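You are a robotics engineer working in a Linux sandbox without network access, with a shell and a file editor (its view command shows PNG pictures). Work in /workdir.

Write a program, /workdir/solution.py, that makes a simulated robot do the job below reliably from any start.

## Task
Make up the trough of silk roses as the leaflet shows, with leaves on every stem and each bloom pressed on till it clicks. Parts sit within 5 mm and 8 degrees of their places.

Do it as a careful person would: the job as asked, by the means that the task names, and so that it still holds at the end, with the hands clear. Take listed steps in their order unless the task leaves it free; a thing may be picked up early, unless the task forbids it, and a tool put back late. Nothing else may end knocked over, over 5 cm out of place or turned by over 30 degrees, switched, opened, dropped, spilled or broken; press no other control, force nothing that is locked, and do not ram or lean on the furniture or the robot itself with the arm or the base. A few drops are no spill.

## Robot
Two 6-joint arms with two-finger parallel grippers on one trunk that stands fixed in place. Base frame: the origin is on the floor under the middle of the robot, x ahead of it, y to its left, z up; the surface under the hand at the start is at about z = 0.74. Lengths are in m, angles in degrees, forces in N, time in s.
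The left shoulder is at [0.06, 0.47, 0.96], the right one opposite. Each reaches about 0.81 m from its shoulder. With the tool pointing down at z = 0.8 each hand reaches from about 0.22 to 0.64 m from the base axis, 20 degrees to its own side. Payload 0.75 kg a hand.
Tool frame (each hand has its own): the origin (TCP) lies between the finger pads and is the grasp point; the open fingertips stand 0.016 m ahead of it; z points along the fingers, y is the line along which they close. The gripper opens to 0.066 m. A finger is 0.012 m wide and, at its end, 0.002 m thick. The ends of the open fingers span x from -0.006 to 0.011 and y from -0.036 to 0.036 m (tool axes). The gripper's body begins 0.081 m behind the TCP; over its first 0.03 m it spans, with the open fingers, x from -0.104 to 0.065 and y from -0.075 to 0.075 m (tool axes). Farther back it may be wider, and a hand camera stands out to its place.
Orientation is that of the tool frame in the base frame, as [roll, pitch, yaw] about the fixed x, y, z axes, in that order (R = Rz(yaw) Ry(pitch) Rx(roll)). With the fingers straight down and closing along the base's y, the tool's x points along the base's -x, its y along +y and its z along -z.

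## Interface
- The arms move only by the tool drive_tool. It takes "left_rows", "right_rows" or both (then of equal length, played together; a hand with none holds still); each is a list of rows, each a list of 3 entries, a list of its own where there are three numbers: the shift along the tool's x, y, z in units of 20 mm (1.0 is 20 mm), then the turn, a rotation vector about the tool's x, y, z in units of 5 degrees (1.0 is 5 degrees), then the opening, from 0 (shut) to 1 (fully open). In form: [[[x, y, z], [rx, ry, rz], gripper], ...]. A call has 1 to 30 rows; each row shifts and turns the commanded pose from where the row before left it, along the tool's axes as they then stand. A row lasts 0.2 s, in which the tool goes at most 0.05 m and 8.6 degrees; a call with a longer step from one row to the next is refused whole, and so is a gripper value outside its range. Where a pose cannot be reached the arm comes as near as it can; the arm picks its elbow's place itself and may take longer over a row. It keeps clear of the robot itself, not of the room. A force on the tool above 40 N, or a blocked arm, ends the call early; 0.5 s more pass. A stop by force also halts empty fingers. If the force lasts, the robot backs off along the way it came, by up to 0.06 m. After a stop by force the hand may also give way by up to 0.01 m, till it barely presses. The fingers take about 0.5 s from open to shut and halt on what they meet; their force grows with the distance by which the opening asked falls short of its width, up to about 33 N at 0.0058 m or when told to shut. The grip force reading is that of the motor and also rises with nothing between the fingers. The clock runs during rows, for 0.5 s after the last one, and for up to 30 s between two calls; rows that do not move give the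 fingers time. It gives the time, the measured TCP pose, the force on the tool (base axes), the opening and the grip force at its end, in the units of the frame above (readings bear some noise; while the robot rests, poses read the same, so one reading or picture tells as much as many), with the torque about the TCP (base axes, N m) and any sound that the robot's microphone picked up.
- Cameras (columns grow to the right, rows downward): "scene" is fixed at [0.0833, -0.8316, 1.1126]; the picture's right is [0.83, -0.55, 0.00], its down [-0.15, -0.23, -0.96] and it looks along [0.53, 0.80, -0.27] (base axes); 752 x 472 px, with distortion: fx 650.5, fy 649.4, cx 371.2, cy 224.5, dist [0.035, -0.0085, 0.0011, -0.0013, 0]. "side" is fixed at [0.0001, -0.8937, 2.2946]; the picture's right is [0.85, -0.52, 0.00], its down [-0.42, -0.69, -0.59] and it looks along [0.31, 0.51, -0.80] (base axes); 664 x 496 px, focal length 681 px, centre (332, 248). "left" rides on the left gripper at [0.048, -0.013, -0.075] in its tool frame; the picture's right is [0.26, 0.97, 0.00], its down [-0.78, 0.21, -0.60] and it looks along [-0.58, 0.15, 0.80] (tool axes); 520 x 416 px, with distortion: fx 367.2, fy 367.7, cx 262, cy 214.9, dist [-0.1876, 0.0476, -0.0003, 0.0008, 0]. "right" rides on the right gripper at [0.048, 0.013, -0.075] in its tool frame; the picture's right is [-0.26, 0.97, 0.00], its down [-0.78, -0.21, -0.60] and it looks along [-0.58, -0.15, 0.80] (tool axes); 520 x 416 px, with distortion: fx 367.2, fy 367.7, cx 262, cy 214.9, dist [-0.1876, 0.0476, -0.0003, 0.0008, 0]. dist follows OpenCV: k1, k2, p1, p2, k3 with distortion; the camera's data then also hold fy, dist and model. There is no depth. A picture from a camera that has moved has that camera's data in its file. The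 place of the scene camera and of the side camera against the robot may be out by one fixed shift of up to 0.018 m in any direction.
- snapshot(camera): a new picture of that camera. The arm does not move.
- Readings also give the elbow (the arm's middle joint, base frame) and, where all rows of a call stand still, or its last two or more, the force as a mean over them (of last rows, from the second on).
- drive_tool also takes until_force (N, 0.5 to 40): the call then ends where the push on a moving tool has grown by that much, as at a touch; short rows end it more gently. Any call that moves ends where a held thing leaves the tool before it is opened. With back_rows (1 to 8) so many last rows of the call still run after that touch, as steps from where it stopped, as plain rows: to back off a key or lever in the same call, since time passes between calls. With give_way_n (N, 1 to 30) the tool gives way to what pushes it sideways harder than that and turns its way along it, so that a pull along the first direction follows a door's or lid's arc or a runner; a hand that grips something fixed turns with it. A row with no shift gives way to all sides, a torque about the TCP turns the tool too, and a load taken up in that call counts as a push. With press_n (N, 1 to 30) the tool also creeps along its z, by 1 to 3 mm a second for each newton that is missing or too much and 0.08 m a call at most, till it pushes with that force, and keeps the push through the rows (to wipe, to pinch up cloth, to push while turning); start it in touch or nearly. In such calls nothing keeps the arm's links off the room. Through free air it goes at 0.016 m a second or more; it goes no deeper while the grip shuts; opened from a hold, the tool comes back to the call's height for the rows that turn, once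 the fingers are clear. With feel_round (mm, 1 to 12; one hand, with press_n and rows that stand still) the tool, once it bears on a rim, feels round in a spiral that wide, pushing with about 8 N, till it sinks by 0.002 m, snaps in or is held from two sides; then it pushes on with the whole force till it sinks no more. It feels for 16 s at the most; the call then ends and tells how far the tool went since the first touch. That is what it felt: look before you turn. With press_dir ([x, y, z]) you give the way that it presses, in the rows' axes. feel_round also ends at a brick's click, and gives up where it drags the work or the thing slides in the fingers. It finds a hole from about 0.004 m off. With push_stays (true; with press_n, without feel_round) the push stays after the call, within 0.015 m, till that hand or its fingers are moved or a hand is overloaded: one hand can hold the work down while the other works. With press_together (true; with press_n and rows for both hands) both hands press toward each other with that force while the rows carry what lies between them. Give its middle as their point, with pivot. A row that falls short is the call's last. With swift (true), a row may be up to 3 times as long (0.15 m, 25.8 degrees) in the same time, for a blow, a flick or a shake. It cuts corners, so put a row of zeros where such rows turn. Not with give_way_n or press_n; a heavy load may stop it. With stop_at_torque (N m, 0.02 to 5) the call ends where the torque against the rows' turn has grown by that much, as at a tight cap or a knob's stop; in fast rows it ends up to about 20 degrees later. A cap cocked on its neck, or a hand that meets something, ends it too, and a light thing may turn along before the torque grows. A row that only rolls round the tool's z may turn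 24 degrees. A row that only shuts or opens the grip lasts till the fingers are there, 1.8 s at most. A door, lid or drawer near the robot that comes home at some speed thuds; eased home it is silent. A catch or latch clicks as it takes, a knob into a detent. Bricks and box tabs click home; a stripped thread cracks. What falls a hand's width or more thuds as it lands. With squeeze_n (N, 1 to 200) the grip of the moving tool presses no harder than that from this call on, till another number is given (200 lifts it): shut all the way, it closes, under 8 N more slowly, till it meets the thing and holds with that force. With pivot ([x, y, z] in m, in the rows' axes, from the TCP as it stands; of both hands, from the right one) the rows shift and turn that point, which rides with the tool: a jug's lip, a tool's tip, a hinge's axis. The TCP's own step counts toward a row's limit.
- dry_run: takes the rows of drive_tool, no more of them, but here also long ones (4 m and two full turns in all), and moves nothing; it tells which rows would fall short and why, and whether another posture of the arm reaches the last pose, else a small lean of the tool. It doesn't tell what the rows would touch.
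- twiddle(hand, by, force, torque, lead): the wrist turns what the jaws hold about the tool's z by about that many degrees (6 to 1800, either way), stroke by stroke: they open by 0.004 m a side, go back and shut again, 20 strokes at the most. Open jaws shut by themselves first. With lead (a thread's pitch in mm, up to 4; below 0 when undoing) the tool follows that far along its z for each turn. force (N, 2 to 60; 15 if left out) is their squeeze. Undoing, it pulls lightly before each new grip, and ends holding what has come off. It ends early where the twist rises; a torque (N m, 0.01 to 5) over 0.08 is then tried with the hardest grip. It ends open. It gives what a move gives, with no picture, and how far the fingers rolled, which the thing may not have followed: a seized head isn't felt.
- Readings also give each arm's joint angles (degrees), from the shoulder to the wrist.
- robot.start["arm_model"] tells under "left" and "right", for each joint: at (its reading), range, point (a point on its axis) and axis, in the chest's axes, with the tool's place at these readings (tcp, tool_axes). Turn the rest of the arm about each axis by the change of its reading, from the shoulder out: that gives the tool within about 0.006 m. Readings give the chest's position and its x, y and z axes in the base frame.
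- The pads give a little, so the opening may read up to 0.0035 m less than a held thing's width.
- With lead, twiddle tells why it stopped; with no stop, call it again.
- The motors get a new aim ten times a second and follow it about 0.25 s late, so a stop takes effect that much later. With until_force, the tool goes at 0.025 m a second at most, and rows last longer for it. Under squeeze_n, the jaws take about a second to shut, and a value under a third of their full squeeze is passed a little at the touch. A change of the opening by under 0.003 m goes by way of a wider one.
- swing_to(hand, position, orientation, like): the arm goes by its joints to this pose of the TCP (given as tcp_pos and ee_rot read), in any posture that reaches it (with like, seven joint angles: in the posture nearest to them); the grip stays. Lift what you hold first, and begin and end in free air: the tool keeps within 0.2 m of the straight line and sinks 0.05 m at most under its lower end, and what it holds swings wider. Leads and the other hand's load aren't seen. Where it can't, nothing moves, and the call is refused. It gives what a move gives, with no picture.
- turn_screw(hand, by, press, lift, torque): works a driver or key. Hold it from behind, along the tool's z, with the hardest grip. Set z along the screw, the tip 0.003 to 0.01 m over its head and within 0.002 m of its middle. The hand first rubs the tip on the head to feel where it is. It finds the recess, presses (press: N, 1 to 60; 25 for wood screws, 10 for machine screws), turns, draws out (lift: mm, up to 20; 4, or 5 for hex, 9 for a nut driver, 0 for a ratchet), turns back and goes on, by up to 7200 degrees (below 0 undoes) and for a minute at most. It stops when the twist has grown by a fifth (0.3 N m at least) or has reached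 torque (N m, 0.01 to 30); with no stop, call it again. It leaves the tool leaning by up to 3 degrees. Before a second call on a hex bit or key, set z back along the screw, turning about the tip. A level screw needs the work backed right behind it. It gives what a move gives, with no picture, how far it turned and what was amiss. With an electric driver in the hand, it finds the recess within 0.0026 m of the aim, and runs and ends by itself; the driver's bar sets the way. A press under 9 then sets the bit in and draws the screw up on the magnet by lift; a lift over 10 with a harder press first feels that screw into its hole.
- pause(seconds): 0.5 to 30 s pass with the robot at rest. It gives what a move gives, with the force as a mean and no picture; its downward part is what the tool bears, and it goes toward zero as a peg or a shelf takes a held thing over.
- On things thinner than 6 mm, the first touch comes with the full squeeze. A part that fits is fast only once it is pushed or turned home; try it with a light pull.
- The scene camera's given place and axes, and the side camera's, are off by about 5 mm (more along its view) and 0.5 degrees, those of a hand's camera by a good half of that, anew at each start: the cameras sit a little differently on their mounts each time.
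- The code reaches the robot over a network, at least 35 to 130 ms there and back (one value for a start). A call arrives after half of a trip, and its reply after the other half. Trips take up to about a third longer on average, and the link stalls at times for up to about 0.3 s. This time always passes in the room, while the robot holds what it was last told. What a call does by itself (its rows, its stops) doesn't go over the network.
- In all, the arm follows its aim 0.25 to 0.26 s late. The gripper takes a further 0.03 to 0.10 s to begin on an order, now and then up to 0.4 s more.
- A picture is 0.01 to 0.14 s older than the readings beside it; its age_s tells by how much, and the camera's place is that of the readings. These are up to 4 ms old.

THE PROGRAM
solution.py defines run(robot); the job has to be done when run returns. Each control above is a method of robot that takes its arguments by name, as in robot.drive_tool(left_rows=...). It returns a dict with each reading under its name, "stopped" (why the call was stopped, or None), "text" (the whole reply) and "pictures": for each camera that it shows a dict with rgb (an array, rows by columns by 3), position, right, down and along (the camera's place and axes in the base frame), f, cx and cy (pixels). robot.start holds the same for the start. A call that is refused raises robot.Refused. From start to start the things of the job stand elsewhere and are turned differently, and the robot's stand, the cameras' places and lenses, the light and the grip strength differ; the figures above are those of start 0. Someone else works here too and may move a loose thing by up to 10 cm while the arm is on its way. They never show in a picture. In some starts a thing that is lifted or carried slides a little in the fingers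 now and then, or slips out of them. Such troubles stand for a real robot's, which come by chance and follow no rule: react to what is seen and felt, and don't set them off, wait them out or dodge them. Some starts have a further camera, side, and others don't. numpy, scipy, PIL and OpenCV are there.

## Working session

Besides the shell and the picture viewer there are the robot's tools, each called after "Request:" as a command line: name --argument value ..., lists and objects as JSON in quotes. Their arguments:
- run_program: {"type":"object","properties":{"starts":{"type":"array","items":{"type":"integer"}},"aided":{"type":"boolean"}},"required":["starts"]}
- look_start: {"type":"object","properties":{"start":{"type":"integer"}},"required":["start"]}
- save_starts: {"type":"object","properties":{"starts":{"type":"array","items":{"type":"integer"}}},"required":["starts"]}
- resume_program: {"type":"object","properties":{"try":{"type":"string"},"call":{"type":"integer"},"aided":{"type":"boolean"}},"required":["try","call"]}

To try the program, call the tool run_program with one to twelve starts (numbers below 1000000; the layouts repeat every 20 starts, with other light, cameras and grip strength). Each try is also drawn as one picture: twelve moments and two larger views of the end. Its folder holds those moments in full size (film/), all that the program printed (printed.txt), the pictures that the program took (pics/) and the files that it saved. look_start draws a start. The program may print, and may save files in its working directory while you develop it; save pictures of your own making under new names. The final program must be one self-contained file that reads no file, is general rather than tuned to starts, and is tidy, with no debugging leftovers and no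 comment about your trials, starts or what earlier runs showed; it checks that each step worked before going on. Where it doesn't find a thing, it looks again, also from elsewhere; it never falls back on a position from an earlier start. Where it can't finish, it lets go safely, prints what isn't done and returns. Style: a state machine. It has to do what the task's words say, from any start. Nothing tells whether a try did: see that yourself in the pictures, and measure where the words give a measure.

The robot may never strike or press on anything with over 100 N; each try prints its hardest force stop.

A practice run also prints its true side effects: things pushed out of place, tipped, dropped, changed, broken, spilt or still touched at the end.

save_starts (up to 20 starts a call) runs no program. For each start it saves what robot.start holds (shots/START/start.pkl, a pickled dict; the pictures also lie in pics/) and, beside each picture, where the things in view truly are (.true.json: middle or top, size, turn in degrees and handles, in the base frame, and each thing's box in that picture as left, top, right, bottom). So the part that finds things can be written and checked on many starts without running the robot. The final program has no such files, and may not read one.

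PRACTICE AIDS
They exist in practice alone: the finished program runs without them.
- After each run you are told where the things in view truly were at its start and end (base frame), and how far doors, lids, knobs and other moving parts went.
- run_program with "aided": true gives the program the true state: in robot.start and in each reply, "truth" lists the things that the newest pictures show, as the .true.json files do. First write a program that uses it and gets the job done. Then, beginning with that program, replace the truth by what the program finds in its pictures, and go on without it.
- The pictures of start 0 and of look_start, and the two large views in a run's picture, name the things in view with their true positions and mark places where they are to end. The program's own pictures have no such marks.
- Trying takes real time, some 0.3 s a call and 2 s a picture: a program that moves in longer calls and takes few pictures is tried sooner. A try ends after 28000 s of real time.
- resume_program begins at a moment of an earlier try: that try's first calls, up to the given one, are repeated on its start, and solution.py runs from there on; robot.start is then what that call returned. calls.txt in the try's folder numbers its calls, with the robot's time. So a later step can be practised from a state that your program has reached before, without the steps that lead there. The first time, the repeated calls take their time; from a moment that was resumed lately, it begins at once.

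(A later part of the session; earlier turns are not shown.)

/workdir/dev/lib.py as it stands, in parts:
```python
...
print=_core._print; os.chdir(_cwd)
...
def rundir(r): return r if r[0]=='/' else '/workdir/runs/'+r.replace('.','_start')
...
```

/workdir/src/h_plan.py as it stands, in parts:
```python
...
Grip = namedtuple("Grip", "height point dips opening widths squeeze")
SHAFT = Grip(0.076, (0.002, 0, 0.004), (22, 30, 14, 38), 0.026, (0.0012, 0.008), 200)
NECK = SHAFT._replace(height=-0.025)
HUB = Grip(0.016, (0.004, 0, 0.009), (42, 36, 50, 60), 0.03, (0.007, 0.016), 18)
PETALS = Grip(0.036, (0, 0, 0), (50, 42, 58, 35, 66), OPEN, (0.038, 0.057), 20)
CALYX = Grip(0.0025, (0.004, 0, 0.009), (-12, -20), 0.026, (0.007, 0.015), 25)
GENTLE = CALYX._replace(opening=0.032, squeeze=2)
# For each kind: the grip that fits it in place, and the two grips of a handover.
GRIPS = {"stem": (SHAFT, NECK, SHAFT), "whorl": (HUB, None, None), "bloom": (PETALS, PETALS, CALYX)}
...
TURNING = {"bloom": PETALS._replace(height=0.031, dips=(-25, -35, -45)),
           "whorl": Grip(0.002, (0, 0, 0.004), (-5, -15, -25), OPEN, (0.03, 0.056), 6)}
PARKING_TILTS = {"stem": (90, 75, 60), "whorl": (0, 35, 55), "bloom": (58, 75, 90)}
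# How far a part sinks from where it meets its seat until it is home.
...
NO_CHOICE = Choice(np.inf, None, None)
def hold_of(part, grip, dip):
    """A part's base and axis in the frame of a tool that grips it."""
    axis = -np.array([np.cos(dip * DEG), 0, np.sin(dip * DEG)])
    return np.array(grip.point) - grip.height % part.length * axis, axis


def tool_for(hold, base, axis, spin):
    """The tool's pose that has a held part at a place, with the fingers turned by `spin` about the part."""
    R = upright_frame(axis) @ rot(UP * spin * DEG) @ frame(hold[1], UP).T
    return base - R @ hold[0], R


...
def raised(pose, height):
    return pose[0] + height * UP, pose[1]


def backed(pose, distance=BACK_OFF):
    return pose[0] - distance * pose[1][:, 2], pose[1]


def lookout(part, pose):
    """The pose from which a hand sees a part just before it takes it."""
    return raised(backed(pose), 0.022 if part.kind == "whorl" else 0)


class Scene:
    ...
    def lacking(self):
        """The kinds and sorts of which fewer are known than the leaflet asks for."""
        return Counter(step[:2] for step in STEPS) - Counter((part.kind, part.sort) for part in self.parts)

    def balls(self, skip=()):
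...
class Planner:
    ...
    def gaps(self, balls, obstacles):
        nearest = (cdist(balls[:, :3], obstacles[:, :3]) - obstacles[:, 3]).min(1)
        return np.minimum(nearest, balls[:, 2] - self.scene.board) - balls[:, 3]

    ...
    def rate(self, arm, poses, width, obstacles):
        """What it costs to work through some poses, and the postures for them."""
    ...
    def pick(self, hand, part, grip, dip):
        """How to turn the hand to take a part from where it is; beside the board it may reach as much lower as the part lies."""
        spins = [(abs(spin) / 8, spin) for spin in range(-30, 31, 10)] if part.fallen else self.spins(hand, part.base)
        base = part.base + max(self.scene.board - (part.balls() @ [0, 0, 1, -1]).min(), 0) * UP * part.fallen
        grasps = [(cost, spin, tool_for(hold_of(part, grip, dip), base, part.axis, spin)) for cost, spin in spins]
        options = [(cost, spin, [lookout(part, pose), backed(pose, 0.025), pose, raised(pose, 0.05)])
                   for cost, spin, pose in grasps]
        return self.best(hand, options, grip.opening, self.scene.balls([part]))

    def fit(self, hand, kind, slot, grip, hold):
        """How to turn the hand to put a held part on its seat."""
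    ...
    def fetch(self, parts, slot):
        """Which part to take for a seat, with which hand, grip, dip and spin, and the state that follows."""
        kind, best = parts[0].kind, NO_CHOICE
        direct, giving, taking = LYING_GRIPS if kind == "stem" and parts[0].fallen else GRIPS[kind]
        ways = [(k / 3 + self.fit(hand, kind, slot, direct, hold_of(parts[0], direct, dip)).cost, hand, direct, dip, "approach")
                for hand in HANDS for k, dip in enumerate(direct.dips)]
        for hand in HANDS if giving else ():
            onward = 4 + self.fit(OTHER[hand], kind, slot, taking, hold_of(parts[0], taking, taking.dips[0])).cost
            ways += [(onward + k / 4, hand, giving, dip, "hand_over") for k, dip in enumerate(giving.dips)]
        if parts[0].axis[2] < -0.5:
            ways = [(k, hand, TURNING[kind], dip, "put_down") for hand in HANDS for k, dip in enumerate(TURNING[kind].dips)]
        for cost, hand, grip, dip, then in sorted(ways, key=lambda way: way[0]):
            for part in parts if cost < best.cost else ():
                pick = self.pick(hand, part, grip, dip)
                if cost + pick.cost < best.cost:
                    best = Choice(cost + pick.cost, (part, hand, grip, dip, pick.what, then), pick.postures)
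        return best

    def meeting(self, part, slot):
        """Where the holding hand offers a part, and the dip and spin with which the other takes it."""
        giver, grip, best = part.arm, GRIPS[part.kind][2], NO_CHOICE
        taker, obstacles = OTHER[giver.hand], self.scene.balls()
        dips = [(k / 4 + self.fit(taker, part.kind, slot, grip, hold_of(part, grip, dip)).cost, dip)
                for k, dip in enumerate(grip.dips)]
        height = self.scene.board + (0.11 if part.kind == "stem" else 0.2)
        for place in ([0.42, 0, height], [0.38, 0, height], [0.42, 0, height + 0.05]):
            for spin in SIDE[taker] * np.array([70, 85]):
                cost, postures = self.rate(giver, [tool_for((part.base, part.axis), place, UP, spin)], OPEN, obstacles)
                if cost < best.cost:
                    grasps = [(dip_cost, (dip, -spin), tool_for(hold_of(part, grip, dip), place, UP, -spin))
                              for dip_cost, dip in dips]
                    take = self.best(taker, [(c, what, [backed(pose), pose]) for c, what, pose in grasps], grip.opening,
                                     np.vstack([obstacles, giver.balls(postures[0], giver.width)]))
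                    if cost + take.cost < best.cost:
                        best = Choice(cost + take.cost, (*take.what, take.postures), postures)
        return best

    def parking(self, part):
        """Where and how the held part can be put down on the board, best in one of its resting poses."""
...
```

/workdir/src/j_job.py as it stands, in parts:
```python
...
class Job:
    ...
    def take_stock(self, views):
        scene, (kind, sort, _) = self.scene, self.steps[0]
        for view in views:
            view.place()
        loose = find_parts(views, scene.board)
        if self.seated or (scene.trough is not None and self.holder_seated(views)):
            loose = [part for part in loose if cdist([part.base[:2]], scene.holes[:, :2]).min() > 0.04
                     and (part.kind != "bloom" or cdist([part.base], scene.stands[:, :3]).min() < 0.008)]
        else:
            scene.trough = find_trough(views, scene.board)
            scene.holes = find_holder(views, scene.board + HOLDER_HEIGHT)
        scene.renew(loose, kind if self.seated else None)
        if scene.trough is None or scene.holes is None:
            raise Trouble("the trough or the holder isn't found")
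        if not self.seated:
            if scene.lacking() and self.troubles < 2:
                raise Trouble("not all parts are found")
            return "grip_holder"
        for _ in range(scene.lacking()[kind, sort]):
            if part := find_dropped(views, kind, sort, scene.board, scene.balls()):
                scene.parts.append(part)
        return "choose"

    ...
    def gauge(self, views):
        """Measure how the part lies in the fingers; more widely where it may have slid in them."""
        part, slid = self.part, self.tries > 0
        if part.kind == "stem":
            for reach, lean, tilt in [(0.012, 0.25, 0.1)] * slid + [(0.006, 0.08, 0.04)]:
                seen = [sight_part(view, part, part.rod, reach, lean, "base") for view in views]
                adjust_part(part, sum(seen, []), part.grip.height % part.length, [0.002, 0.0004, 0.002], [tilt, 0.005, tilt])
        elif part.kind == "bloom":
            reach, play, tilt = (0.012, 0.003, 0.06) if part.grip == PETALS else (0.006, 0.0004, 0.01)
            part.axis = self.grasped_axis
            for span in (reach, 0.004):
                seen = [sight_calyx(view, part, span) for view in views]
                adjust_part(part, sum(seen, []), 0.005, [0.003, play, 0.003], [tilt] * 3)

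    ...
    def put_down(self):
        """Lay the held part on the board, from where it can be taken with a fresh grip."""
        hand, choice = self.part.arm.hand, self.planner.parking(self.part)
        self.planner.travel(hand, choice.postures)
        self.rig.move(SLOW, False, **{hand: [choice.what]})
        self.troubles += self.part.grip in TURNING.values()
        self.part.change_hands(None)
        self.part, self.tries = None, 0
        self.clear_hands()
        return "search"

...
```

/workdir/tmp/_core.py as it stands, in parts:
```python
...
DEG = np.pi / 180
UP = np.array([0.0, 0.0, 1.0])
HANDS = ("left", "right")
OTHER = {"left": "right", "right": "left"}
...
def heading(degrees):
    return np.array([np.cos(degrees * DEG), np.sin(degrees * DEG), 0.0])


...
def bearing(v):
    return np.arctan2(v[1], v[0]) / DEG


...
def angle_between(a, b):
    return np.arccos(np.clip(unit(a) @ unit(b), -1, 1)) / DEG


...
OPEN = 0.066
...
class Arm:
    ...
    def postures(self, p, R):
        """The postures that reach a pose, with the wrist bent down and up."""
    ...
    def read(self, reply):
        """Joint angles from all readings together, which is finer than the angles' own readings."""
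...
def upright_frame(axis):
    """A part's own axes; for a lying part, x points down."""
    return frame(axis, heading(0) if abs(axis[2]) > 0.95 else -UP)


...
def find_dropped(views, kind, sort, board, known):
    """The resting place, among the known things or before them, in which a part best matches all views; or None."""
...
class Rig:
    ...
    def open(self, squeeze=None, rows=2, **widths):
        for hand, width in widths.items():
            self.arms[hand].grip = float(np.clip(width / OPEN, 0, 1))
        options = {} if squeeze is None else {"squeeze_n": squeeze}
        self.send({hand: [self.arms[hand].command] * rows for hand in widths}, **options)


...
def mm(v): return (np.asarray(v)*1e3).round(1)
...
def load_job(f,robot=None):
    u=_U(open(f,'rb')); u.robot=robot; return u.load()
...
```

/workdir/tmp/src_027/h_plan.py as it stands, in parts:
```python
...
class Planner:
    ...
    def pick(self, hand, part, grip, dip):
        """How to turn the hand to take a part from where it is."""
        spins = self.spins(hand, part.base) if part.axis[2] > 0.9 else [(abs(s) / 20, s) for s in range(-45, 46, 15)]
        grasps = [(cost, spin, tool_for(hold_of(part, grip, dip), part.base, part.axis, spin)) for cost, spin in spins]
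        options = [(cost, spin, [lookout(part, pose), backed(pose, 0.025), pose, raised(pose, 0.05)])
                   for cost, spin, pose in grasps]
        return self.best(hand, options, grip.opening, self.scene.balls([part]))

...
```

Request:
run_program --starts '[8,9,10,11,12,13,14,15]' --aided true

```text
start 8: the program ran to its end; ended at 1692 s after 894 calls; force stops 0; side effects: none; picture: runs/031_start8/film.png
truly, at the start (base frame, m): stoneware trough middle [0.58, 0.01, 0.778], turned -90.0 degrees; green stem holder middle [0.46, 0.01, 0.776], turned -90.0 degrees; short stem middle [0.55, 0.343, 0.822], turned -90.0 degrees; leaf whorl middle [0.47, 0.405, 0.758], turned -90.0 degrees; medium stem middle [0.551, 0.417, 0.838], turned -90.0 degrees; leaf whorl middle [0.47, 0.33, 0.758], turned -73.0 degrees; long stem middle [0.618, 0.415, 0.853], turned -90.0 degrees; leaf whorl middle [0.47, 0.255, 0.758], turned -56.0 degrees; long stem middle [0.621, 0.271, 0.852], turned -90.0 degrees; leaf whorl middle [0.44, -0.235, 0.758], turned -39.0 degrees; medium stem middle [0.621, 0.345, 0.838], turned -90.0 degrees; leaf whorl middle [0.44, -0.31, 0.758], turned -22.0 degrees; short stem middle [0.55, 0.271, 0.822], turned -90.0 degrees; leaf whorl middle [0.44, -0.385, 0.758], turned -5.0 degrees; cream rose bloom middle [0.621, -0.235, 0.782], turned -90.0 degrees; red rose bloom middle [0.536, -0.388, 0.782], turned -40.0 degrees
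truly, at the end (base frame, m): stoneware trough middle [0.58, 0.01, 0.778], turned -90.0 degrees; green stem holder middle [0.579, 0.011, 0.796], turned -90.0 degrees; short stem middle [0.578, 0.159, 0.853], turned -93.0 degrees; leaf whorl middle [0.578, 0.04, 0.949], turned -135.0 degrees; medium stem middle [0.577, 0.1, 0.868], turned -98.0 degrees; leaf whorl middle [0.575, 0.101, 0.919], turned -99.0 degrees; long stem middle [0.578, 0.04, 0.883], turned -110.0 degrees; leaf whorl middle [0.576, 0.158, 0.889], turned -102.0 degrees; long stem middle [0.579, -0.018, 0.883], turned -100.0 degrees; leaf whorl middle [0.578, -0.14, 0.889], turned -4.0 degrees; medium stem middle [0.577, -0.077, 0.868], turned 117.0 degrees; leaf whorl middle [0.575, -0.076, 0.919], turned -4.0 degrees; short stem middle [0.579, -0.139, 0.853], turned -168.0 degrees; leaf whorl middle [0.579, -0.016, 0.949], turned 60.0 degrees; cream rose bloom middle [0.621, -0.235, 0.782], turned -90.0 degrees; red rose bloom middle [0.536, -0.388, 0.782], turned -40.0 degrees
left 6 t 1691.6

start 9: the program ran to its end; ended at 1808 s after 982 calls; force stops 0; side effects: none; picture: runs/031_start9/film.png
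truly, at the start (base frame, m): stoneware trough middle [0.58, 0.01, 0.778], turned -90.0 degrees; green stem holder middle [0.46, 0.01, 0.776], turned -90.0 degrees; short stem middle [0.55, 0.343, 0.822], turned -90.0 degrees; leaf whorl middle [0.47, 0.405, 0.758], turned -90.0 degrees; medium stem middle [0.552, 0.416, 0.838], turned -90.0 degrees; leaf whorl middle [0.47, 0.33, 0.758], turned -73.0 degrees; long stem middle [0.618, 0.415, 0.853], turned -90.0 degrees; leaf whorl middle [0.47, 0.255, 0.758], turned -56.0 degrees; long stem middle [0.621, 0.271, 0.852], turned -90.0 degrees; leaf whorl middle [0.44, -0.235, 0.758], turned -39.0 degrees; medium stem middle [0.622, 0.344, 0.838], turned -90.0 degrees; leaf whorl middle [0.44, -0.31, 0.758], turned -22.0 degrees; short stem middle [0.55, 0.271, 0.822], turned -90.0 degrees; leaf whorl middle [0.44, -0.385, 0.758], turned -5.0 degrees; cream rose bloom middle [0.621, -0.235, 0.782], turned -90.0 degrees; red rose bloom middle [0.536, -0.388, 0.782], turned -40.0 degrees
truly, at the end (base frame, m): stoneware trough middle [0.58, 0.01, 0.778], turned -90.0 degrees; green stem holder middle [0.582, 0.012, 0.796], turned -90.0 degrees; short stem middle [0.58, 0.16, 0.853], turned -92.0 degrees; leaf whorl middle [0.578, 0.042, 0.949], turned -152.0 degrees; medium stem middle [0.581, 0.101, 0.868], turned -98.0 degrees; leaf whorl middle [0.581, 0.101, 0.919], turned -87.0 degrees; long stem middle [0.579, 0.042, 0.883], turned -109.0 degrees; leaf whorl middle [0.579, 0.159, 0.889], turned -101.0 degrees; long stem middle [0.581, -0.018, 0.883], turned -99.0 degrees; leaf whorl middle [0.579, -0.082, 0.919], turned -27.0 degrees; medium stem middle [0.58, -0.08, 0.868], turned 117.0 degrees; leaf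 whorl middle [0.579, -0.136, 0.889], turned 31.0 degrees; short stem middle [0.58, -0.137, 0.853], turned -170.0 degrees; leaf whorl middle [0.582, -0.019, 0.949], turned 61.0 degrees; cream rose bloom middle [0.64, -0.208, 0.768], turned 171.0 degrees; red rose bloom middle [0.536, -0.388, 0.782], turned -40.0 degrees
left 5 t 1808.3

start 10: the program ran to its end; ended at 1295 s after 733 calls; force stops 0; side effects: none; picture: runs/031_start10/film.png
truly, at the start (base frame, m): stoneware trough middle [0.58, 0.01, 0.778], turned -90.0 degrees; green stem holder middle [0.46, 0.01, 0.776], turned -90.0 degrees; short stem middle [0.55, 0.343, 0.822], turned -90.0 degrees; leaf whorl middle [0.47, 0.405, 0.758], turned -90.0 degrees; medium stem middle [0.552, 0.416, 0.838], turned -90.0 degrees; leaf whorl middle [0.47, 0.33, 0.758], turned -73.0 degrees; long stem middle [0.618, 0.415, 0.853], turned -90.0 degrees; leaf whorl middle [0.47, 0.255, 0.758], turned -56.0 degrees; long stem middle [0.621, 0.271, 0.852], turned -90.0 degrees; leaf whorl middle [0.44, -0.235, 0.758], turned -39.0 degrees; medium stem middle [0.622, 0.344, 0.838], turned -90.0 degrees; leaf whorl middle [0.44, -0.31, 0.758], turned -22.0 degrees; short stem middle [0.55, 0.271, 0.822], turned -90.0 degrees; leaf whorl middle [0.44, -0.385, 0.758], turned -5.0 degrees; cream rose bloom middle [0.621, -0.235, 0.782], turned -90.0 degrees; red rose bloom middle [0.536, -0.388, 0.782], turned -40.0 degrees
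truly, at the end (base frame, m): stoneware trough middle [0.58, 0.01, 0.778], turned -90.0 degrees; green stem holder middle [0.581, 0.012, 0.796], turned -90.0 degrees; short stem middle [0.581, 0.162, 0.853], turned -93.0 degrees; leaf whorl middle [0.545, 0.224, 0.76], turned 159.0 degrees; medium stem middle [0.581, 0.102, 0.868], turned -99.0 degrees; leaf whorl middle [0.581, 0.161, 0.889], turned -49.0 degrees; long stem middle [0.583, 0.044, 0.883], turned -113.0 degrees; leaf whorl middle [0.58, 0.102, 0.919], turned -29.0 degrees; long stem middle [0.581, -0.018, 0.883], turned -100.0 degrees; leaf whorl middle [0.583, -0.082, 0.919], turned -28.0 degrees; medium stem middle [0.582, -0.08, 0.868], turned 115.0 degrees; leaf whorl middle [0.584, -0.14, 0.889], turned 30.0 degrees; short stem middle [0.582, -0.139, 0.853], turned -160.0 degrees; leaf whorl middle [0.44, -0.385, 0.758], turned -5.0 degrees; cream rose bloom middle [0.621, -0.235, 0.782], turned -90.0 degrees; red rose bloom middle [0.536, -0.388, 0.782], turned -40.0 degrees
left 8 t 1294.7

start 11: the program ran to its end; ended at 1910 s after 1018 calls; force stops 0; side effects: none; picture: runs/031_start11/film.png
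truly, at the start (base frame, m): stoneware trough middle [0.58, 0.01, 0.778], turned -90.0 degrees; green stem holder middle [0.46, 0.01, 0.776], turned -90.0 degrees; short stem middle [0.55, 0.343, 0.822], turned -90.0 degrees; leaf whorl middle [0.47, 0.405, 0.758], turned -90.0 degrees; medium stem middle [0.552, 0.416, 0.838], turned -90.0 degrees; leaf whorl middle [0.47, 0.33, 0.758], turned -73.0 degrees; long stem middle [0.618, 0.415, 0.853], turned -90.0 degrees; leaf whorl middle [0.47, 0.255, 0.758], turned -56.0 degrees; long stem middle [0.621, 0.271, 0.852], turned -90.0 degrees; leaf whorl middle [0.44, -0.235, 0.758], turned -39.0 degrees; medium stem middle [0.622, 0.344, 0.838], turned -90.0 degrees; leaf whorl middle [0.44, -0.31, 0.758], turned -22.0 degrees; short stem middle [0.55, 0.271, 0.822], turned -90.0 degrees; leaf whorl middle [0.44, -0.385, 0.758], turned -5.0 degrees; cream rose bloom middle [0.621, -0.235, 0.782], turned -90.0 degrees; red rose bloom middle [0.536, -0.388, 0.782], turned -40.0 degrees
truly, at the end (base frame, m): stoneware trough middle [0.58, 0.01, 0.778], turned -90.0 degrees; green stem holder middle [0.579, 0.009, 0.796], turned -90.0 degrees; short stem middle [0.579, 0.16, 0.853], turned -91.0 degrees; leaf whorl middle [0.575, 0.036, 0.949], turned -147.0 degrees; medium stem middle [0.578, 0.098, 0.868], turned -99.0 degrees; leaf whorl middle [0.58, 0.16, 0.889], turned -120.0 degrees; long stem middle [0.577, 0.037, 0.883], turned -101.0 degrees; leaf whorl middle [0.576, 0.096, 0.919], turned -74.0 degrees; long stem middle [0.58, -0.021, 0.883], turned -115.0 degrees; leaf whorl middle [0.579, -0.14, 0.889], turned 30.0 degrees; medium stem middle [0.578, -0.08, 0.868], turned 113.0 degrees; leaf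 whorl middle [0.576, -0.08, 0.919], turned 1.0 degrees; short stem middle [0.579, -0.14, 0.853], turned -173.0 degrees; leaf whorl middle [0.579, -0.02, 0.949], turned 70.0 degrees; cream rose bloom middle [0.621, -0.235, 0.782], turned -90.0 degrees; red rose bloom middle [0.536, -0.388, 0.782], turned -40.0 degrees
left 6 t 1909.6

start 12: the program ran to its end; ended at 1617 s after 893 calls; force stops 0; side effects: none; picture: runs/031_start12/film.png
truly, at the start (base frame, m): stoneware trough middle [0.58, 0.01, 0.778], turned -90.0 degrees; green stem holder middle [0.46, 0.01, 0.776], turned -90.0 degrees; short stem middle [0.55, 0.343, 0.822], turned -90.0 degrees; leaf whorl middle [0.47, 0.405, 0.758], turned -90.0 degrees; medium stem middle [0.552, 0.416, 0.838], turned -90.0 degrees; leaf whorl middle [0.47, 0.33, 0.758], turned -73.0 degrees; long stem middle [0.618, 0.415, 0.853], turned -90.0 degrees; leaf whorl middle [0.47, 0.255, 0.758], turned -56.0 degrees; long stem middle [0.621, 0.271, 0.852], turned -90.0 degrees; leaf whorl middle [0.44, -0.235, 0.758], turned -39.0 degrees; medium stem middle [0.622, 0.344, 0.838], turned -90.0 degrees; leaf whorl middle [0.44, -0.31, 0.758], turned -22.0 degrees; short stem middle [0.55, 0.271, 0.822], turned -90.0 degrees; leaf whorl middle [0.44, -0.385, 0.758], turned -5.0 degrees; cream rose bloom middle [0.621, -0.235, 0.782], turned -90.0 degrees; red rose bloom middle [0.536, -0.388, 0.782], turned -40.0 degrees
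truly, at the end (base frame, m): stoneware trough middle [0.58, 0.01, 0.778], turned -90.0 degrees; green stem holder middle [0.579, 0.011, 0.796], turned -90.0 degrees; short stem middle [0.578, 0.161, 0.853], turned -100.0 degrees; leaf whorl middle [0.578, 0.16, 0.889], turned -154.0 degrees; medium stem middle [0.58, 0.099, 0.868], turned -91.0 degrees; leaf whorl middle [0.581, 0.098, 0.919], turned -62.0 degrees; long stem middle [0.578, 0.039, 0.883], turned -103.0 degrees; leaf whorl middle [0.578, 0.037, 0.949], turned -95.0 degrees; long stem middle [0.578, -0.019, 0.883], turned -105.0 degrees; leaf whorl middle [0.581, -0.141, 0.889], turned 4.0 degrees; medium stem middle [0.58, -0.08, 0.868], turned 117.0 degrees; leaf whorl middle [0.581, -0.081, 0.919], turned -1.0 degrees; short stem middle [0.58, -0.14, 0.853], turned -166.0 degrees; leaf whorl middle [0.578, -0.02, 0.949], turned 67.0 degrees; cream rose bloom middle [0.621, -0.235, 0.782], turned -90.0 degrees; red rose bloom middle [0.536, -0.388, 0.782], turned -40.0 degrees
left 6 t 1617.1

start 13: the program ran to its end; ended at 1484 s after 803 calls; force stops 0; side effects: none; picture: runs/031_start13/film.png
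truly, at the start (base frame, m): stoneware trough middle [0.58, 0.01, 0.778], turned -90.0 degrees; green stem holder middle [0.46, 0.01, 0.776], turned -90.0 degrees; short stem middle [0.55, 0.343, 0.822], turned -90.0 degrees; leaf whorl middle [0.47, 0.405, 0.758], turned -90.0 degrees; medium stem middle [0.552, 0.416, 0.838], turned -90.0 degrees; leaf whorl middle [0.47, 0.33, 0.758], turned -73.0 degrees; long stem middle [0.618, 0.415, 0.853], turned -90.0 degrees; leaf whorl middle [0.47, 0.255, 0.758], turned -56.0 degrees; long stem middle [0.621, 0.271, 0.852], turned -90.0 degrees; leaf whorl middle [0.44, -0.235, 0.758], turned -39.0 degrees; medium stem middle [0.622, 0.344, 0.838], turned -90.0 degrees; leaf whorl middle [0.44, -0.31, 0.758], turned -22.0 degrees; short stem middle [0.55, 0.271, 0.822], turned -90.0 degrees; leaf whorl middle [0.44, -0.385, 0.758], turned -5.0 degrees; cream rose bloom middle [0.621, -0.235, 0.782], turned -90.0 degrees; red rose bloom middle [0.536, -0.388, 0.782], turned -40.0 degrees
truly, at the end (base frame, m): stoneware trough middle [0.58, 0.01, 0.778], turned -90.0 degrees; green stem holder middle [0.579, 0.01, 0.796], turned -90.0 degrees; short stem middle [0.579, 0.158, 0.853], turned -95.0 degrees; leaf whorl middle [0.539, 0.378, 0.794], turned -89.0 degrees; medium stem middle [0.578, 0.098, 0.868], turned -110.0 degrees; leaf whorl middle [0.579, 0.158, 0.889], turned -50.0 degrees; long stem middle [0.581, 0.039, 0.883], turned -109.0 degrees; leaf whorl middle [0.577, 0.096, 0.919], turned -73.0 degrees; long stem middle [0.579, -0.02, 0.883], turned -100.0 degrees; leaf whorl middle [0.58, -0.14, 0.889], turned -4.0 degrees; medium stem middle [0.58, -0.08, 0.868], turned 113.0 degrees; leaf whorl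 middle [0.579, -0.08, 0.919], turned 4.0 degrees; short stem middle [0.579, -0.14, 0.853], turned -171.0 degrees; leaf whorl middle [0.44, -0.385, 0.758], turned -5.0 degrees; cream rose bloom middle [0.621, -0.235, 0.782], turned -90.0 degrees; red rose bloom middle [0.536, -0.388, 0.782], turned -40.0 degrees
left 8 t 1483.9

start 14: the program ran to its end; ended at 1706 s after 915 calls; force stops 0; side effects: none; picture: runs/031_start14/film.png
truly, at the start (base frame, m): stoneware trough middle [0.58, 0.01, 0.778], turned -90.0 degrees; green stem holder middle [0.46, 0.01, 0.776], turned -90.0 degrees; short stem middle [0.55, 0.343, 0.822], turned -90.0 degrees; leaf whorl middle [0.47, 0.405, 0.758], turned -90.0 degrees; medium stem middle [0.551, 0.417, 0.838], turned -90.0 degrees; leaf whorl middle [0.47, 0.33, 0.758], turned -73.0 degrees; long stem middle [0.618, 0.415, 0.853], turned -90.0 degrees; leaf whorl middle [0.47, 0.255, 0.758], turned -56.0 degrees; long stem middle [0.621, 0.271, 0.852], turned -90.0 degrees; leaf whorl middle [0.44, -0.235, 0.758], turned -39.0 degrees; medium stem middle [0.621, 0.345, 0.838], turned -90.0 degrees; leaf whorl middle [0.44, -0.31, 0.758], turned -22.0 degrees; short stem middle [0.55, 0.271, 0.822], turned -90.0 degrees; leaf whorl middle [0.44, -0.385, 0.758], turned -5.0 degrees; cream rose bloom middle [0.621, -0.235, 0.782], turned -90.0 degrees; red rose bloom middle [0.536, -0.388, 0.782], turned -40.0 degrees
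truly, at the end (base frame, m): stoneware trough middle [0.58, 0.01, 0.778], turned -90.0 degrees; green stem holder middle [0.58, 0.011, 0.796], turned -90.0 degrees; short stem middle [0.579, 0.162, 0.853], turned -97.0 degrees; leaf whorl middle [0.579, 0.041, 0.949], turned -135.0 degrees; medium stem middle [0.579, 0.1, 0.868], turned -99.0 degrees; leaf whorl middle [0.578, 0.162, 0.889], turned -124.0 degrees; long stem middle [0.58, 0.041, 0.883], turned -110.0 degrees; leaf whorl middle [0.578, 0.099, 0.919], turned -71.0 degrees; long stem middle [0.579, -0.019, 0.883], turned -107.0 degrees; leaf whorl middle [0.578, -0.136, 0.889], turned 5.0 degrees; medium stem middle [0.58, -0.079, 0.868], turned 131.0 degrees; leaf whorl middle [0.579, -0.078, 0.919], turned 40.0 degrees; short stem middle [0.579, -0.138, 0.853], turned -168.0 degrees; leaf whorl middle [0.579, -0.019, 0.949], turned 63.0 degrees; cream rose bloom middle [0.679, -0.32, 0.768], turned -151.0 degrees; red rose bloom middle [0.536, -0.388, 0.782], turned -40.0 degrees
left 5 t 1706.0

start 15: the program ran to its end; ended at 1662 s after 923 calls; force stops 0; side effects: none; picture: runs/031_start15/film.png
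truly, at the start (base frame, m): stoneware trough middle [0.58, 0.01, 0.778], turned -90.0 degrees; green stem holder middle [0.46, 0.01, 0.776], turned -90.0 degrees; short stem middle [0.55, 0.343, 0.822], turned -90.0 degrees; leaf whorl middle [0.47, 0.405, 0.758], turned -90.0 degrees; medium stem middle [0.552, 0.416, 0.838], turned -90.0 degrees; leaf whorl middle [0.47, 0.33, 0.758], turned -73.0 degrees; long stem middle [0.618, 0.415, 0.853], turned -90.0 degrees; leaf whorl middle [0.47, 0.255, 0.758], turned -56.0 degrees; long stem middle [0.621, 0.271, 0.852], turned -90.0 degrees; leaf whorl middle [0.44, -0.235, 0.758], turned -39.0 degrees; medium stem middle [0.622, 0.344, 0.838], turned -90.0 degrees; leaf whorl middle [0.44, -0.31, 0.758], turned -22.0 degrees; short stem middle [0.55, 0.271, 0.822], turned -90.0 degrees; leaf whorl middle [0.44, -0.385, 0.758], turned -5.0 degrees; cream rose bloom middle [0.621, -0.235, 0.782], turned -90.0 degrees; red rose bloom middle [0.536, -0.388, 0.782], turned -40.0 degrees
truly, at the end (base frame, m): stoneware trough middle [0.58, 0.01, 0.778], turned -90.0 degrees; green stem holder middle [0.58, 0.01, 0.796], turned -90.0 degrees; short stem middle [0.58, 0.161, 0.853], turned -97.0 degrees; leaf whorl middle [0.581, 0.04, 0.949], turned -143.0 degrees; medium stem middle [0.58, 0.1, 0.868], turned -98.0 degrees; leaf whorl middle [0.58, 0.1, 0.919], turned -90.0 degrees; long stem middle [0.581, 0.039, 0.883], turned -122.0 degrees; leaf whorl middle [0.579, 0.162, 0.889], turned -102.0 degrees; long stem middle [0.578, -0.018, 0.883], turned -100.0 degrees; leaf whorl middle [0.578, -0.138, 0.889], turned -4.0 degrees; medium stem middle [0.578, -0.081, 0.868], turned 117.0 degrees; leaf whorl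 middle [0.577, -0.08, 0.919], turned -5.0 degrees; short stem middle [0.579, -0.139, 0.853], turned -167.0 degrees; leaf whorl middle [0.576, -0.016, 0.949], turned 60.0 degrees; cream rose bloom middle [0.645, -0.294, 0.768], turned 156.0 degrees; red rose bloom middle [0.536, -0.388, 0.782], turned -40.0 degrees
left 5 t 1662.2
```

```bash
cd /workdir; for s in 8 9 10 11 12 13 14 15; do echo "== $s"; grep -E "INJECT|FOUND|PRINT|search->|put_down|Traceback|Error" runs/031_start$s/log.txt | cut -c1-110; done
```

```text
== 8
INJECT ('whorl', 'leaf', 1) [0.506 0.198 0.876]
PRINT approach: the held thing left the tool
364 search->choose t=806 cpu 13.9 
INJECT ('bloom', 'cream', 0) [ 0.444 -0.029  0.985]
PRINT hand_over: the held thing left the tool
583 search->choose t=1215 cpu 38.4 
FOUND cream bloom 0.21 [448.8 -27.5   4.8] 58 4
PRINT choose: no cream bloom can be reached
662 search->choose t=1373 cpu 35.4 
FOUND cream bloom 0.22 [448.9 -27.5   4.9] 58 4
PRINT choose: no cream bloom can be reached
741 search->choose t=1532 cpu 33.7 
FOUND cream bloom 0.21 [448.8 -27.6   4.6] 58 4
PRINT choose: no cream bloom can be reached
820 search->choose t=1692 cpu 36.5 
FOUND cream bloom 0.21 [448.8 -27.5   4.7] 58 4
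PRINT choose: no cream bloom can be reached
== 9
INJECT ('whorl', 'leaf', 2) [0.509 0.333 0.834]
PRINT approach: the held thing left the tool
401 search->choose t=842 cpu 13.4 
INJECT ('bloom', 'cream', 0) [ 0.483 -0.082  0.94 ]
PRINT hand_over: the held thing left the tool
550 search->choose t=1109 cpu 36.7 
FOUND cream bloom 0.15 [482.1 -78.5   4.7] 58 90
INJECT ('bloom', 'cream', 5) [ 0.595 -0.154  0.976]
PRINT approach: the held thing left the tool
671 search->choose t=1351 cpu 36.7 
FOUND cream bloom 0.15 [ 634.2 -206.5   39.3] 154 -56
PRINT choose: no cream bloom can be reached
750 search->choose t=1503 cpu 33.5 
FOUND cream bloom 0.15 [ 634.5 -208.3   38.1] 154 14
PRINT choose: no cream bloom can be reached
829 search->choose t=1655 cpu 37.5 
FOUND cream bloom 0.17 [ 634.5 -208.4   38.2] 154 13
PRINT choose: no cream bloom can be reached
908 search->choose t=1808 cpu 38.3 
FOUND cream bloom 0.1 [ 634.9 -206.2   39. ] 153 -75
PRINT choose: no cream bloom can be reached
== 10
INJECT ('whorl', 'leaf', 2) [0.536 0.248 0.897]
PRINT approach: the held thing left the tool
420 search->choose t=879 cpu 18.6 
FOUND leaf whorl 0.72 [542.5 225.   17. ] 140 -48
PRINT choose: no leaf whorl can be reached
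499 search->choose t=1017 cpu 13.6 
PRINT pick: the leaf whorl isn't where it was
580 search->choose t=1156 cpu 18.7 
FOUND leaf whorl 0.71 [542.5 225.   17. ] 140 -36
PRINT choose: no leaf whorl can be reached
659 search->choose t=1295 cpu 18.7 
FOUND leaf whorl 0.78 [542.5 225.   17. ] 140 -36
PRINT choose: no leaf whorl can be reached
== 11
INJECT ('whorl', 'leaf', 5) [ 0.454 -0.227  0.807]
PRINT approach: the held thing left the tool
326 search->choose t=730 cpu 13.1 
PRINT press: the leaf whorl won't go home
445 recover->put_down t=831 cpu 0.2 w 0.009 hold [0.6 0.  0.4] dip 42.0 
450 put_down->search t=854 cpu 0.4 
461 search->choose t=977 cpu 12.7 
INJECT ('bloom', 'cream', 0) [ 0.533 -0.242  0.848]
PRINT hand_over: the held thing left the tool
707 search->choose t=1433 cpu 34.2 
FOUND cream bloom 0.21 [ 604.  -296.3   35.9] 153 118
PRINT choose: no cream bloom can be reached
786 search->choose t=1592 cpu 35.4 
FOUND cream bloom 0.23 [ 603.6 -296.4   36.1] 154 116
PRINT choose: no cream bloom can be reached
865 search->choose t=1751 cpu 38.2 
FOUND cream bloom 0.24 [ 603.6 -296.6   36.3] 154 116
PRINT choose: no cream bloom can be reached
944 search->choose t=1910 cpu 39.2 
FOUND cream bloom 0.19 [ 604.3 -296.4   36.1] 153 120
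PRINT choose: no cream bloom can be reached
== 12
INJECT ('whorl', 'leaf', 2) [0.502 0.122 0.889]
PRINT approach: the held thing left the tool
432 search->choose t=895 cpu 13.1 
INJECT ('bloom', 'cream', 0) [ 0.523 -0.207  0.893]
PRINT hand_over: the held thing left the tool
582 search->choose t=1160 cpu 37.8 
FOUND cream bloom 0.22 [ 498.9 -121.5   37. ] 153 35
PRINT choose: no cream bloom can be reached
661 search->choose t=1313 cpu 37.3 
FOUND cream bloom 0.22 [ 499.2 -121.7   37. ] 153 30
PRINT choose: no cream bloom can be reached
740 search->choose t=1465 cpu 32.4 
FOUND cream bloom 0.22 [ 499.  -122.5   36.9] 154 35
PRINT choose: no cream bloom can be reached
819 search->choose t=1617 cpu 37.5 
FOUND cream bloom 0.24 [ 499.  -122.6   36.8] 154 27
PRINT choose: no cream bloom can be reached
== 13
INJECT ('whorl', 'leaf', 0) [0.537 0.379 0.835]
PRINT approach: the held thing left the tool
297 search->choose t=690 cpu 15.2 
PRINT choose: no leaf whorl can be reached
492 search->choose t=1053 cpu 18.9 
PRINT choose: no leaf whorl can be reached
571 search->choose t=1198 cpu 17.5 
PRINT choose: no leaf whorl can be reached
650 search->choose t=1340 cpu 18.5 
PRINT choose: no leaf whorl can be reached
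729 search->choose t=1484 cpu 18.8 
PRINT choose: no leaf whorl can be reached
== 14
INJECT ('whorl', 'leaf', 4) [ 0.486 -0.162  0.878]
PRINT approach: the held thing left the tool
387 search->choose t=835 cpu 13.9 
INJECT ('bloom', 'cream', 5) [ 0.592 -0.154  0.978]
PRINT approach: the held thing left the tool
604 search->choose t=1237 cpu 37.2 
FOUND pink bloom 0.06 [ 682.4 -330.    35.8] 151 138
PRINT choose: no cream bloom is found
683 search->choose t=1393 cpu 35.6 
PRINT choose: no cream bloom is found
762 search->choose t=1549 cpu 32.8 
PRINT choose: no cream bloom is found
841 search->choose t=1706 cpu 37.8 
FOUND pink bloom 0.06 [ 682.1 -329.5   36.2] 153 156
PRINT choose: no cream bloom is found
== 15
INJECT ('whorl', 'leaf', 4) [ 0.456 -0.273  0.815]
PRINT approach: the held thing left the tool
389 search->choose t=811 cpu 13.3 
INJECT ('bloom', 'cream', 5) [ 0.621 -0.238  0.848]
PRINT approach: the held thing left the tool
612 search->choose t=1207 cpu 35.7 
PRINT choose: no cream bloom is found
691 search->choose t=1359 cpu 35.6 
PRINT choose: no cream bloom is found
770 search->choose t=1511 cpu 32.6 
PRINT choose: no cream bloom is found
849 search->choose t=1662 cpu 36.6 
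PRINT choose: no cream bloom is found
```

```bash
cd /workdir; python - <<'E'
p='src/h_plan.py'; s=open(p).read()
old=s[s.index("# For each kind: the grip that fits"):s.index("PARKING_TILTS =")]
new='''# For each kind: the grips that fit it in place, and those that begin and end a handover.
Grips = namedtuple("Grips", "direct giving taking")
GRIPS = {"stem": Grips([SHAFT], [NECK], SHAFT), "whorl": Grips([HUB], [], None), "bloom": Grips([PETALS], [PETALS], CALYX)}
# What has fallen is taken with the very fingertips; a whorl that lies upside down is taken by its rim and turned over.
TIPS = (0.002, 0, 0.0125)
RIM = Grip(0.002, TIPS, (-5, -20, -35), OPEN, (0.03, 0.056), 6)
FALLEN_GRIPS = {
    "stem": Grips(*([grip._replace(point=TIPS, dips=(0, 8))] for grip in (SHAFT, NECK)), SHAFT),
    "whorl": GRIPS["whorl"],
    "bloom": Grips([PETALS, CALYX], [PETALS._replace(height=0.032, point=(0.002, 0, 0.007), dips=(45, 30, 15, 0, -15, -30))], CALYX)}
'''
s=s.replace(old,new)
s=s.replace('''        spins = [(abs(spin) / 8, spin) for spin in range(-30, 31, 10)] if part.fallen else self.spins(hand, part.base)
''','''        spins = self.spins(hand, part.base)
        if part.fallen:
            slants = [(abs(upright_frame(part.axis)[2] @ heading(spin + 90)), spin) for spin in range(0, 360, 10)]
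            spins = [(7 * slant, spin) for slant, spin in slants if slant < 0.51]
''')
old=s[s.index("        kind, best = parts[0].kind, NO_CHOICE"):s.index("        for cost, hand, grip, dip, then in sorted")]
new='''        first, ways, best = parts[0], [], NO_CHOICE
        direct, giving, taking = (FALLEN_GRIPS if first.fallen else GRIPS)[first.kind]
        for hand in HANDS:
            ways += [(k / 3 + self.fit(hand, first.kind, slot, grip, hold_of(first, grip, dip)).cost, hand, grip, dip, "approach")
                     for grip in direct for k, dip in enumerate(grip.dips)]
            for grip in giving:
                onward = 4 + self.fit(OTHER[hand], first.kind, slot, taking, hold_of(first, taking, taking.dips[0])).cost
                ways += [(onward + k / 4, hand, grip, dip, "hand_over") for k, dip in enumerate(grip.dips)]
        if first.kind == "whorl" and first.axis[2] < 0:
            ways = [(k, hand, RIM, dip, "put_down") for hand in HANDS for k, dip in enumerate(RIM.dips)]
'''
s=s.replace(old,new).replace("part.arm, GRIPS[part.kind][2], NO_CHOICE","part.arm, GRIPS[part.kind].taking, NO_CHOICE")
open(p,'w').write(s)
p='src/j_job.py'; s=open(p).read()
s=s.replace("GRIPS[part.kind][2]","GRIPS[part.kind].taking").replace("self.part.grip in TURNING.values()","self.part.grip == RIM")
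s=s.replace("if part.grip == PETALS else (0.006","if part.grip != CALYX else (0.006")
s=s.replace('''            if part := find_dropped(views, kind, sort, scene.board, scene.balls()):
''','''            if part := find_dropped(views, kind, sort, scene.board, scene.balls()):
                part.sort = part.sort if scene.lacking()[kind, part.sort] else sort
''')
open(p,'w').write(s)
E
cd dev; cat > g2.py <<'E'
from lib import *
for run,n in [('031.8',662),('031.9',750),('031.9',829),('031.10',499),('031.11',786),('031.12',661),('031.9',629)]:
    f=sorted(glob.glob(rundir(run)+f'/s_{n:04d}_choose.pkl')) or sorted(glob.glob(rundir(run)+f'/s_06[0-3]?_choose.pkl'))
    job=load_job(f[0]); kind,sort,slot=job.steps[0]; S=job.scene
    P=[p for p in S.parts if p.slot is None and p.fallen and p.kind==kind]
    if not P: print(run,'none'); continue
    t0=time.time(); c=job.planner.fetch(P[:1],slot); p=P[0]
    print(run,f[0][-16:],p,mm(p.base),round(angle_between(p.axis,UP)),round(bearing(p.axis)),'cost',round(c.cost,1),c.what and (c.what[1],c.what[2].height,*c.what[3:]),c.postures is not None and (c.postures[2]/DEG).round(),f'{time.time()-t0:.0f}s',flush=True)
    if c.what:
        part,hand,grip,dip,spin,then=c.what; arm=job.rig.arms[hand]; arm.q=c.postures[-1]; part.arm,part.grip=arm,grip; part.base,part.axis=hold_of(part,grip,dip)
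        if then=='hand_over': m=job.planner.meeting(part,slot); print('    meeting',round(m.cost,1),m.what and m.what[:2])
        if then=='put_down': m=job.planner.parking(part); print('    parking',round(m.cost,1),m.what and (mm(m.what[0]),angle_between(m.what[1]@part.axis,UP)))
print(job.rig.arms['left'].limits/DEG)
E
python g2.py
```

```text
Traceback (most recent call last):
  File "/workdir/dev/g2.py", line 4, in <module>
    job=load_job(f[0]); kind,sort,slot=job.steps[0]; S=job.scene
                 ~^^^
IndexError: list index out of range
```

```bash
cd /workdir/dev; ls ../runs/031_start8/s_0[5-9]*; sed -i "s/f=sorted(glob.glob(rundir(run)+f'\/s_{n:04d}_choose.pkl')).*/f=[g for g in sorted(glob.glob(rundir(run)+'\/s_*_choose.pkl')) if int(os.path.basename(g)[2:6])>n-60]/" g2.py; python g2.py
```

```text
../runs/031_start8/s_0500_let_go.pkl
../runs/031_start8/s_0504_choose.pkl
../runs/031_start8/s_0504_pick.pkl
../runs/031_start8/s_0504_verify.pkl
../runs/031_start8/s_0513_approach.pkl
../runs/031_start8/s_0517_align.pkl
../runs/031_start8/s_0524_press.pkl
../runs/031_start8/s_0527_release.pkl
../runs/031_start8/s_0531_let_go.pkl
../runs/031_start8/s_0535_choose.pkl
../runs/031_start8/s_0535_pick.pkl
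../runs/031_start8/s_0535_verify.pkl
../runs/031_start8/s_0546_approach.pkl
../runs/031_start8/s_0550_align.pkl
../runs/031_start8/s_0557_press.pkl
../runs/031_start8/s_0560_release.pkl
../runs/031_start8/s_0564_let_go.pkl
../runs/031_start8/s_0568_choose.pkl
../runs/031_start8/s_0568_pick.pkl
../runs/031_start8/s_0568_verify.pkl
../runs/031_start8/s_0574_hand_over.pkl
../runs/031_start8/s_0577_recover.pkl
../runs/031_start8/s_0583_search.pkl
../runs/031_start8/s_0657_choose.pkl
../runs/031_start8/s_0657_recover.pkl
../runs/031_start8/s_0662_search.pkl
../runs/031_start8/s_0736_choose.pkl
../runs/031_start8/s_0736_recover.pkl
../runs/031_start8/s_0741_search.pkl
../runs/031_start8/s_0815_choose.pkl
../runs/031_start8/s_0815_recover.pkl
../runs/031_start8/s_0820_search.pkl
../runs/031_start8/s_0894_choose.pkl
../runs/031_start8/s_0894_recover.pkl
031.8 _0657_choose.pkl cream bloom [448.8 -27.5 753.8] 58 4 cost 7.1 ('right', 0.032, 15, 0, 'hand_over') [ 51.  57.  52. -15.  60.  52.] 1s
    meeting 3.1 (-12, np.int64(-85))
031.9 _0745_choose.pkl cream bloom [ 634.2 -206.5  788.3] 154 -56 cost inf None False 1s
031.9 _0824_choose.pkl cream bloom [ 634.5 -208.3  787.1] 154 14 cost inf None False 1s
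031.10 _0494_choose.pkl leaf whorl [542.5 225.  766. ] 140 -48 cost inf None False 0s
031.11 _0781_choose.pkl cream bloom [ 604.  -296.3  784.9] 153 118 cost inf None False 1s
031.12 _0656_choose.pkl cream bloom [ 498.9 -121.5  785.9] 153 35 cost inf None False 1s
031.9 _0624_choose.pkl cream bloom [482.1 -78.5 753.7] 58 90 cost 8.7 ('right', 0.032, 30, 350, 'hand_over') [ 47.  58.  50.  -6.  66. -34.] 1s
    meeting 3.1 (-12, np.int64(-85))
[[-175.  175.]
 [-104.   70.]
 [   2.  178.]
 [-175.  175.]
 [-105.  126.]
 [-175.  175.]]
```

```bash
cd /workdir/dev; cat > g3.py <<'E'
from lib import *
for run,n in [('031.12',656),('031.11',781),('031.9',745),('031.10',494)]:
    job=load_job(rundir(run)+f'/s_{n:04d}_choose.pkl'); kind,sort,slot=job.steps[0]; S=job.scene; PL=job.planner
    p=[p for p in S.parts if p.slot is None and p.fallen and p.kind==kind][0]; obs=S.balls([p]); print(run,mm(p.base),p.axis)
    G=[(CALYX,(-12,-20,-35,-50)),(FALLEN_GRIPS['bloom'].giving[0],(0,-15,-30,-45,-60))] if kind=='bloom' else [(RIM,(-5,-20,-35,-50))]
    for grip,dips in G:
      for dip in dips:
        res=[]
        for hand in HANDS:
          arm=job.rig.arms[hand]
          for spin in range(0,360,10):
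            sl=abs(upright_frame(p.axis)[2]@heading(spin+90))
            if sl>.51: continue
            pose=tool_for(hold_of(p,grip,dip),p.base,p.axis,spin); poses=[lookout(p,pose),backed(pose,.025),pose,raised(pose,.05)]
            Q=[arm.postures(*x) for x in poses]
            if not all(Q): continue
            g=np.min([PL.gaps(arm.balls(q[0],grip.opening),obs) for q in Q],0); B=arm.balls(Q[2][0],grip.opening)
            res.append((round(g.min()*1e3,1),hand,spin,int(g.argmin()),round(1e3*(B[:,2]-B[:,3]-S.board).min()),round(PL.rate(arm,poses,grip.opening,obs)[0],1)))
        print('  ',grip.height,dip,len(res),[tuple(map(str,r)) for r in sorted(res,reverse=True)[:2]])
E
python g3.py
```

```text
031.12 [ 498.9 -121.5  785.9] [ 0.3699  0.2546 -0.8935]
   0.0025 -12 0 []
   0.0025 -20 0 []
   0.0025 -35 16 [('-6.3', 'right', '260', '63', '-6', 'inf'), ('-16.0', 'right', '100', '62', '-7', 'inf')]
   0.0025 -50 24 [('21.8', 'right', '290', '2', '22', '0.3'), ('21.4', 'right', '280', '2', '21', '0.3')]
   0.032 0 0 []
   0.032 -15 0 []
   0.032 -30 5 [('-75.5', 'right', '130', '64', '-75', 'inf'), ('-83.4', 'right', '140', '64', '-83', 'inf')]
   0.032 -45 17 [('-13.7', 'right', '260', '2', '-14', 'inf'), ('-19.4', 'right', '250', '63', '-19', 'inf')]
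   0.032 -60 26 [('-9.0', 'right', '220', '63', '-9', 'inf'), ('-9.2', 'right', '140', '64', '-9', 'inf')]
031.11 [ 604.  -296.3  784.9] [-0.2172  0.4015 -0.8897]
   0.0025 -12 11 [('5.3', 'right', '330', '23', '9', '6.1'), ('1.7', 'right', '320', '63', '2', '10.1')]
   0.0025 -20 12 [('9.3', 'right', '320', '43', '22', '2.6'), ('8.9', 'right', '310', '43', '13', '4.3')]
   0.0025 -35 13 [('11.6', 'right', '320', '4', '22', '2.0'), ('11.1', 'right', '330', '34', '23', '1.5')]
   0.0025 -50 14 [('13.9', 'right', '330', '4', '24', '1.2'), ('11.9', 'right', '340', '34', '25', '1.2')]
   0.032 0 7 [('-43.1', 'right', '340', '63', '-43', 'inf'), ('-47.9', 'right', '330', '63', '-48', 'inf')]
   0.032 -15 10 [('-14.6', 'right', '330', '39', '-9', 'inf'), ('-16.2', 'right', '350', '41', '-2', 'inf')]
   0.032 -30 11 [('-10.4', 'right', '320', '2', '-10', 'inf'), ('-12.2', 'right', '310', '2', '-12', 'inf')]
   0.032 -45 13 [('-11.6', 'right', '320', '36', '-11', 'inf'), ('-12.6', 'right', '310', '2', '-13', 'inf')]
   0.032 -60 14 [('-11.1', 'right', '320', '38', '-11', 'inf'), ('-12.5', 'right', '0', '40', '0', 'inf')]
031.9 [ 634.2 -206.5  788.3] [ 0.247  -0.3641 -0.898 ]
   0.0025 -12 6 [('-25.9', 'right', '70', '63', '-25', 'inf'), ('-27.3', 'right', '60', '64', '-15', 'inf')]
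   0.0025 -20 8 [('-18.4', 'right', '50', '63', '14', 'inf'), ('-19.5', 'right', '40', '64', '23', 'inf')]
   0.0025 -35 11 [('14.5', 'right', '40', '31', '25', '0.7'), ('14.3', 'right', '30', '28', '26', '0.7')]
   0.0025 -50 11 [('17.6', 'right', '50', '28', '24', '0.6'), ('16.3', 'right', '40', '28', '25', '0.6')]
   0.032 0 0 []
   0.032 -15 4 [('-33.6', 'right', '60', '64', '-34', 'inf'), ('-43.8', 'right', '70', '64', '-44', 'inf')]
   0.032 -30 8 [('-19.1', 'right', '60', '64', '-11', 'inf'), ('-19.7', 'right', '70', '63', '-12', 'inf')]
   0.032 -45 9 [('-8.0', 'right', '40', '25', '-8', 'inf'), ('-9.8', 'right', '50', '25', '-10', 'inf')]
   0.032 -60 9 [('-8.0', 'right', '40', '25', '-8', 'inf'), ('-9.8', 'right', '50', '25', '-10', 'inf')]
031.10 [542.5 225.  766. ] [ 0.4301 -0.4777 -0.766 ]
   0.002 -5 0 []
   0.002 -20 0 []
   0.002 -35 6 [('-5.5', 'left', '50', '52', '-5', 'inf'), ('-15.6', 'left', '40', '52', '-2', 'inf')]
   0.002 -50 21 [('-1.8', 'left', '40', '25', '-2', '22.8'), ('-3.4', 'left', '30', '63', '2', 'inf')]
```

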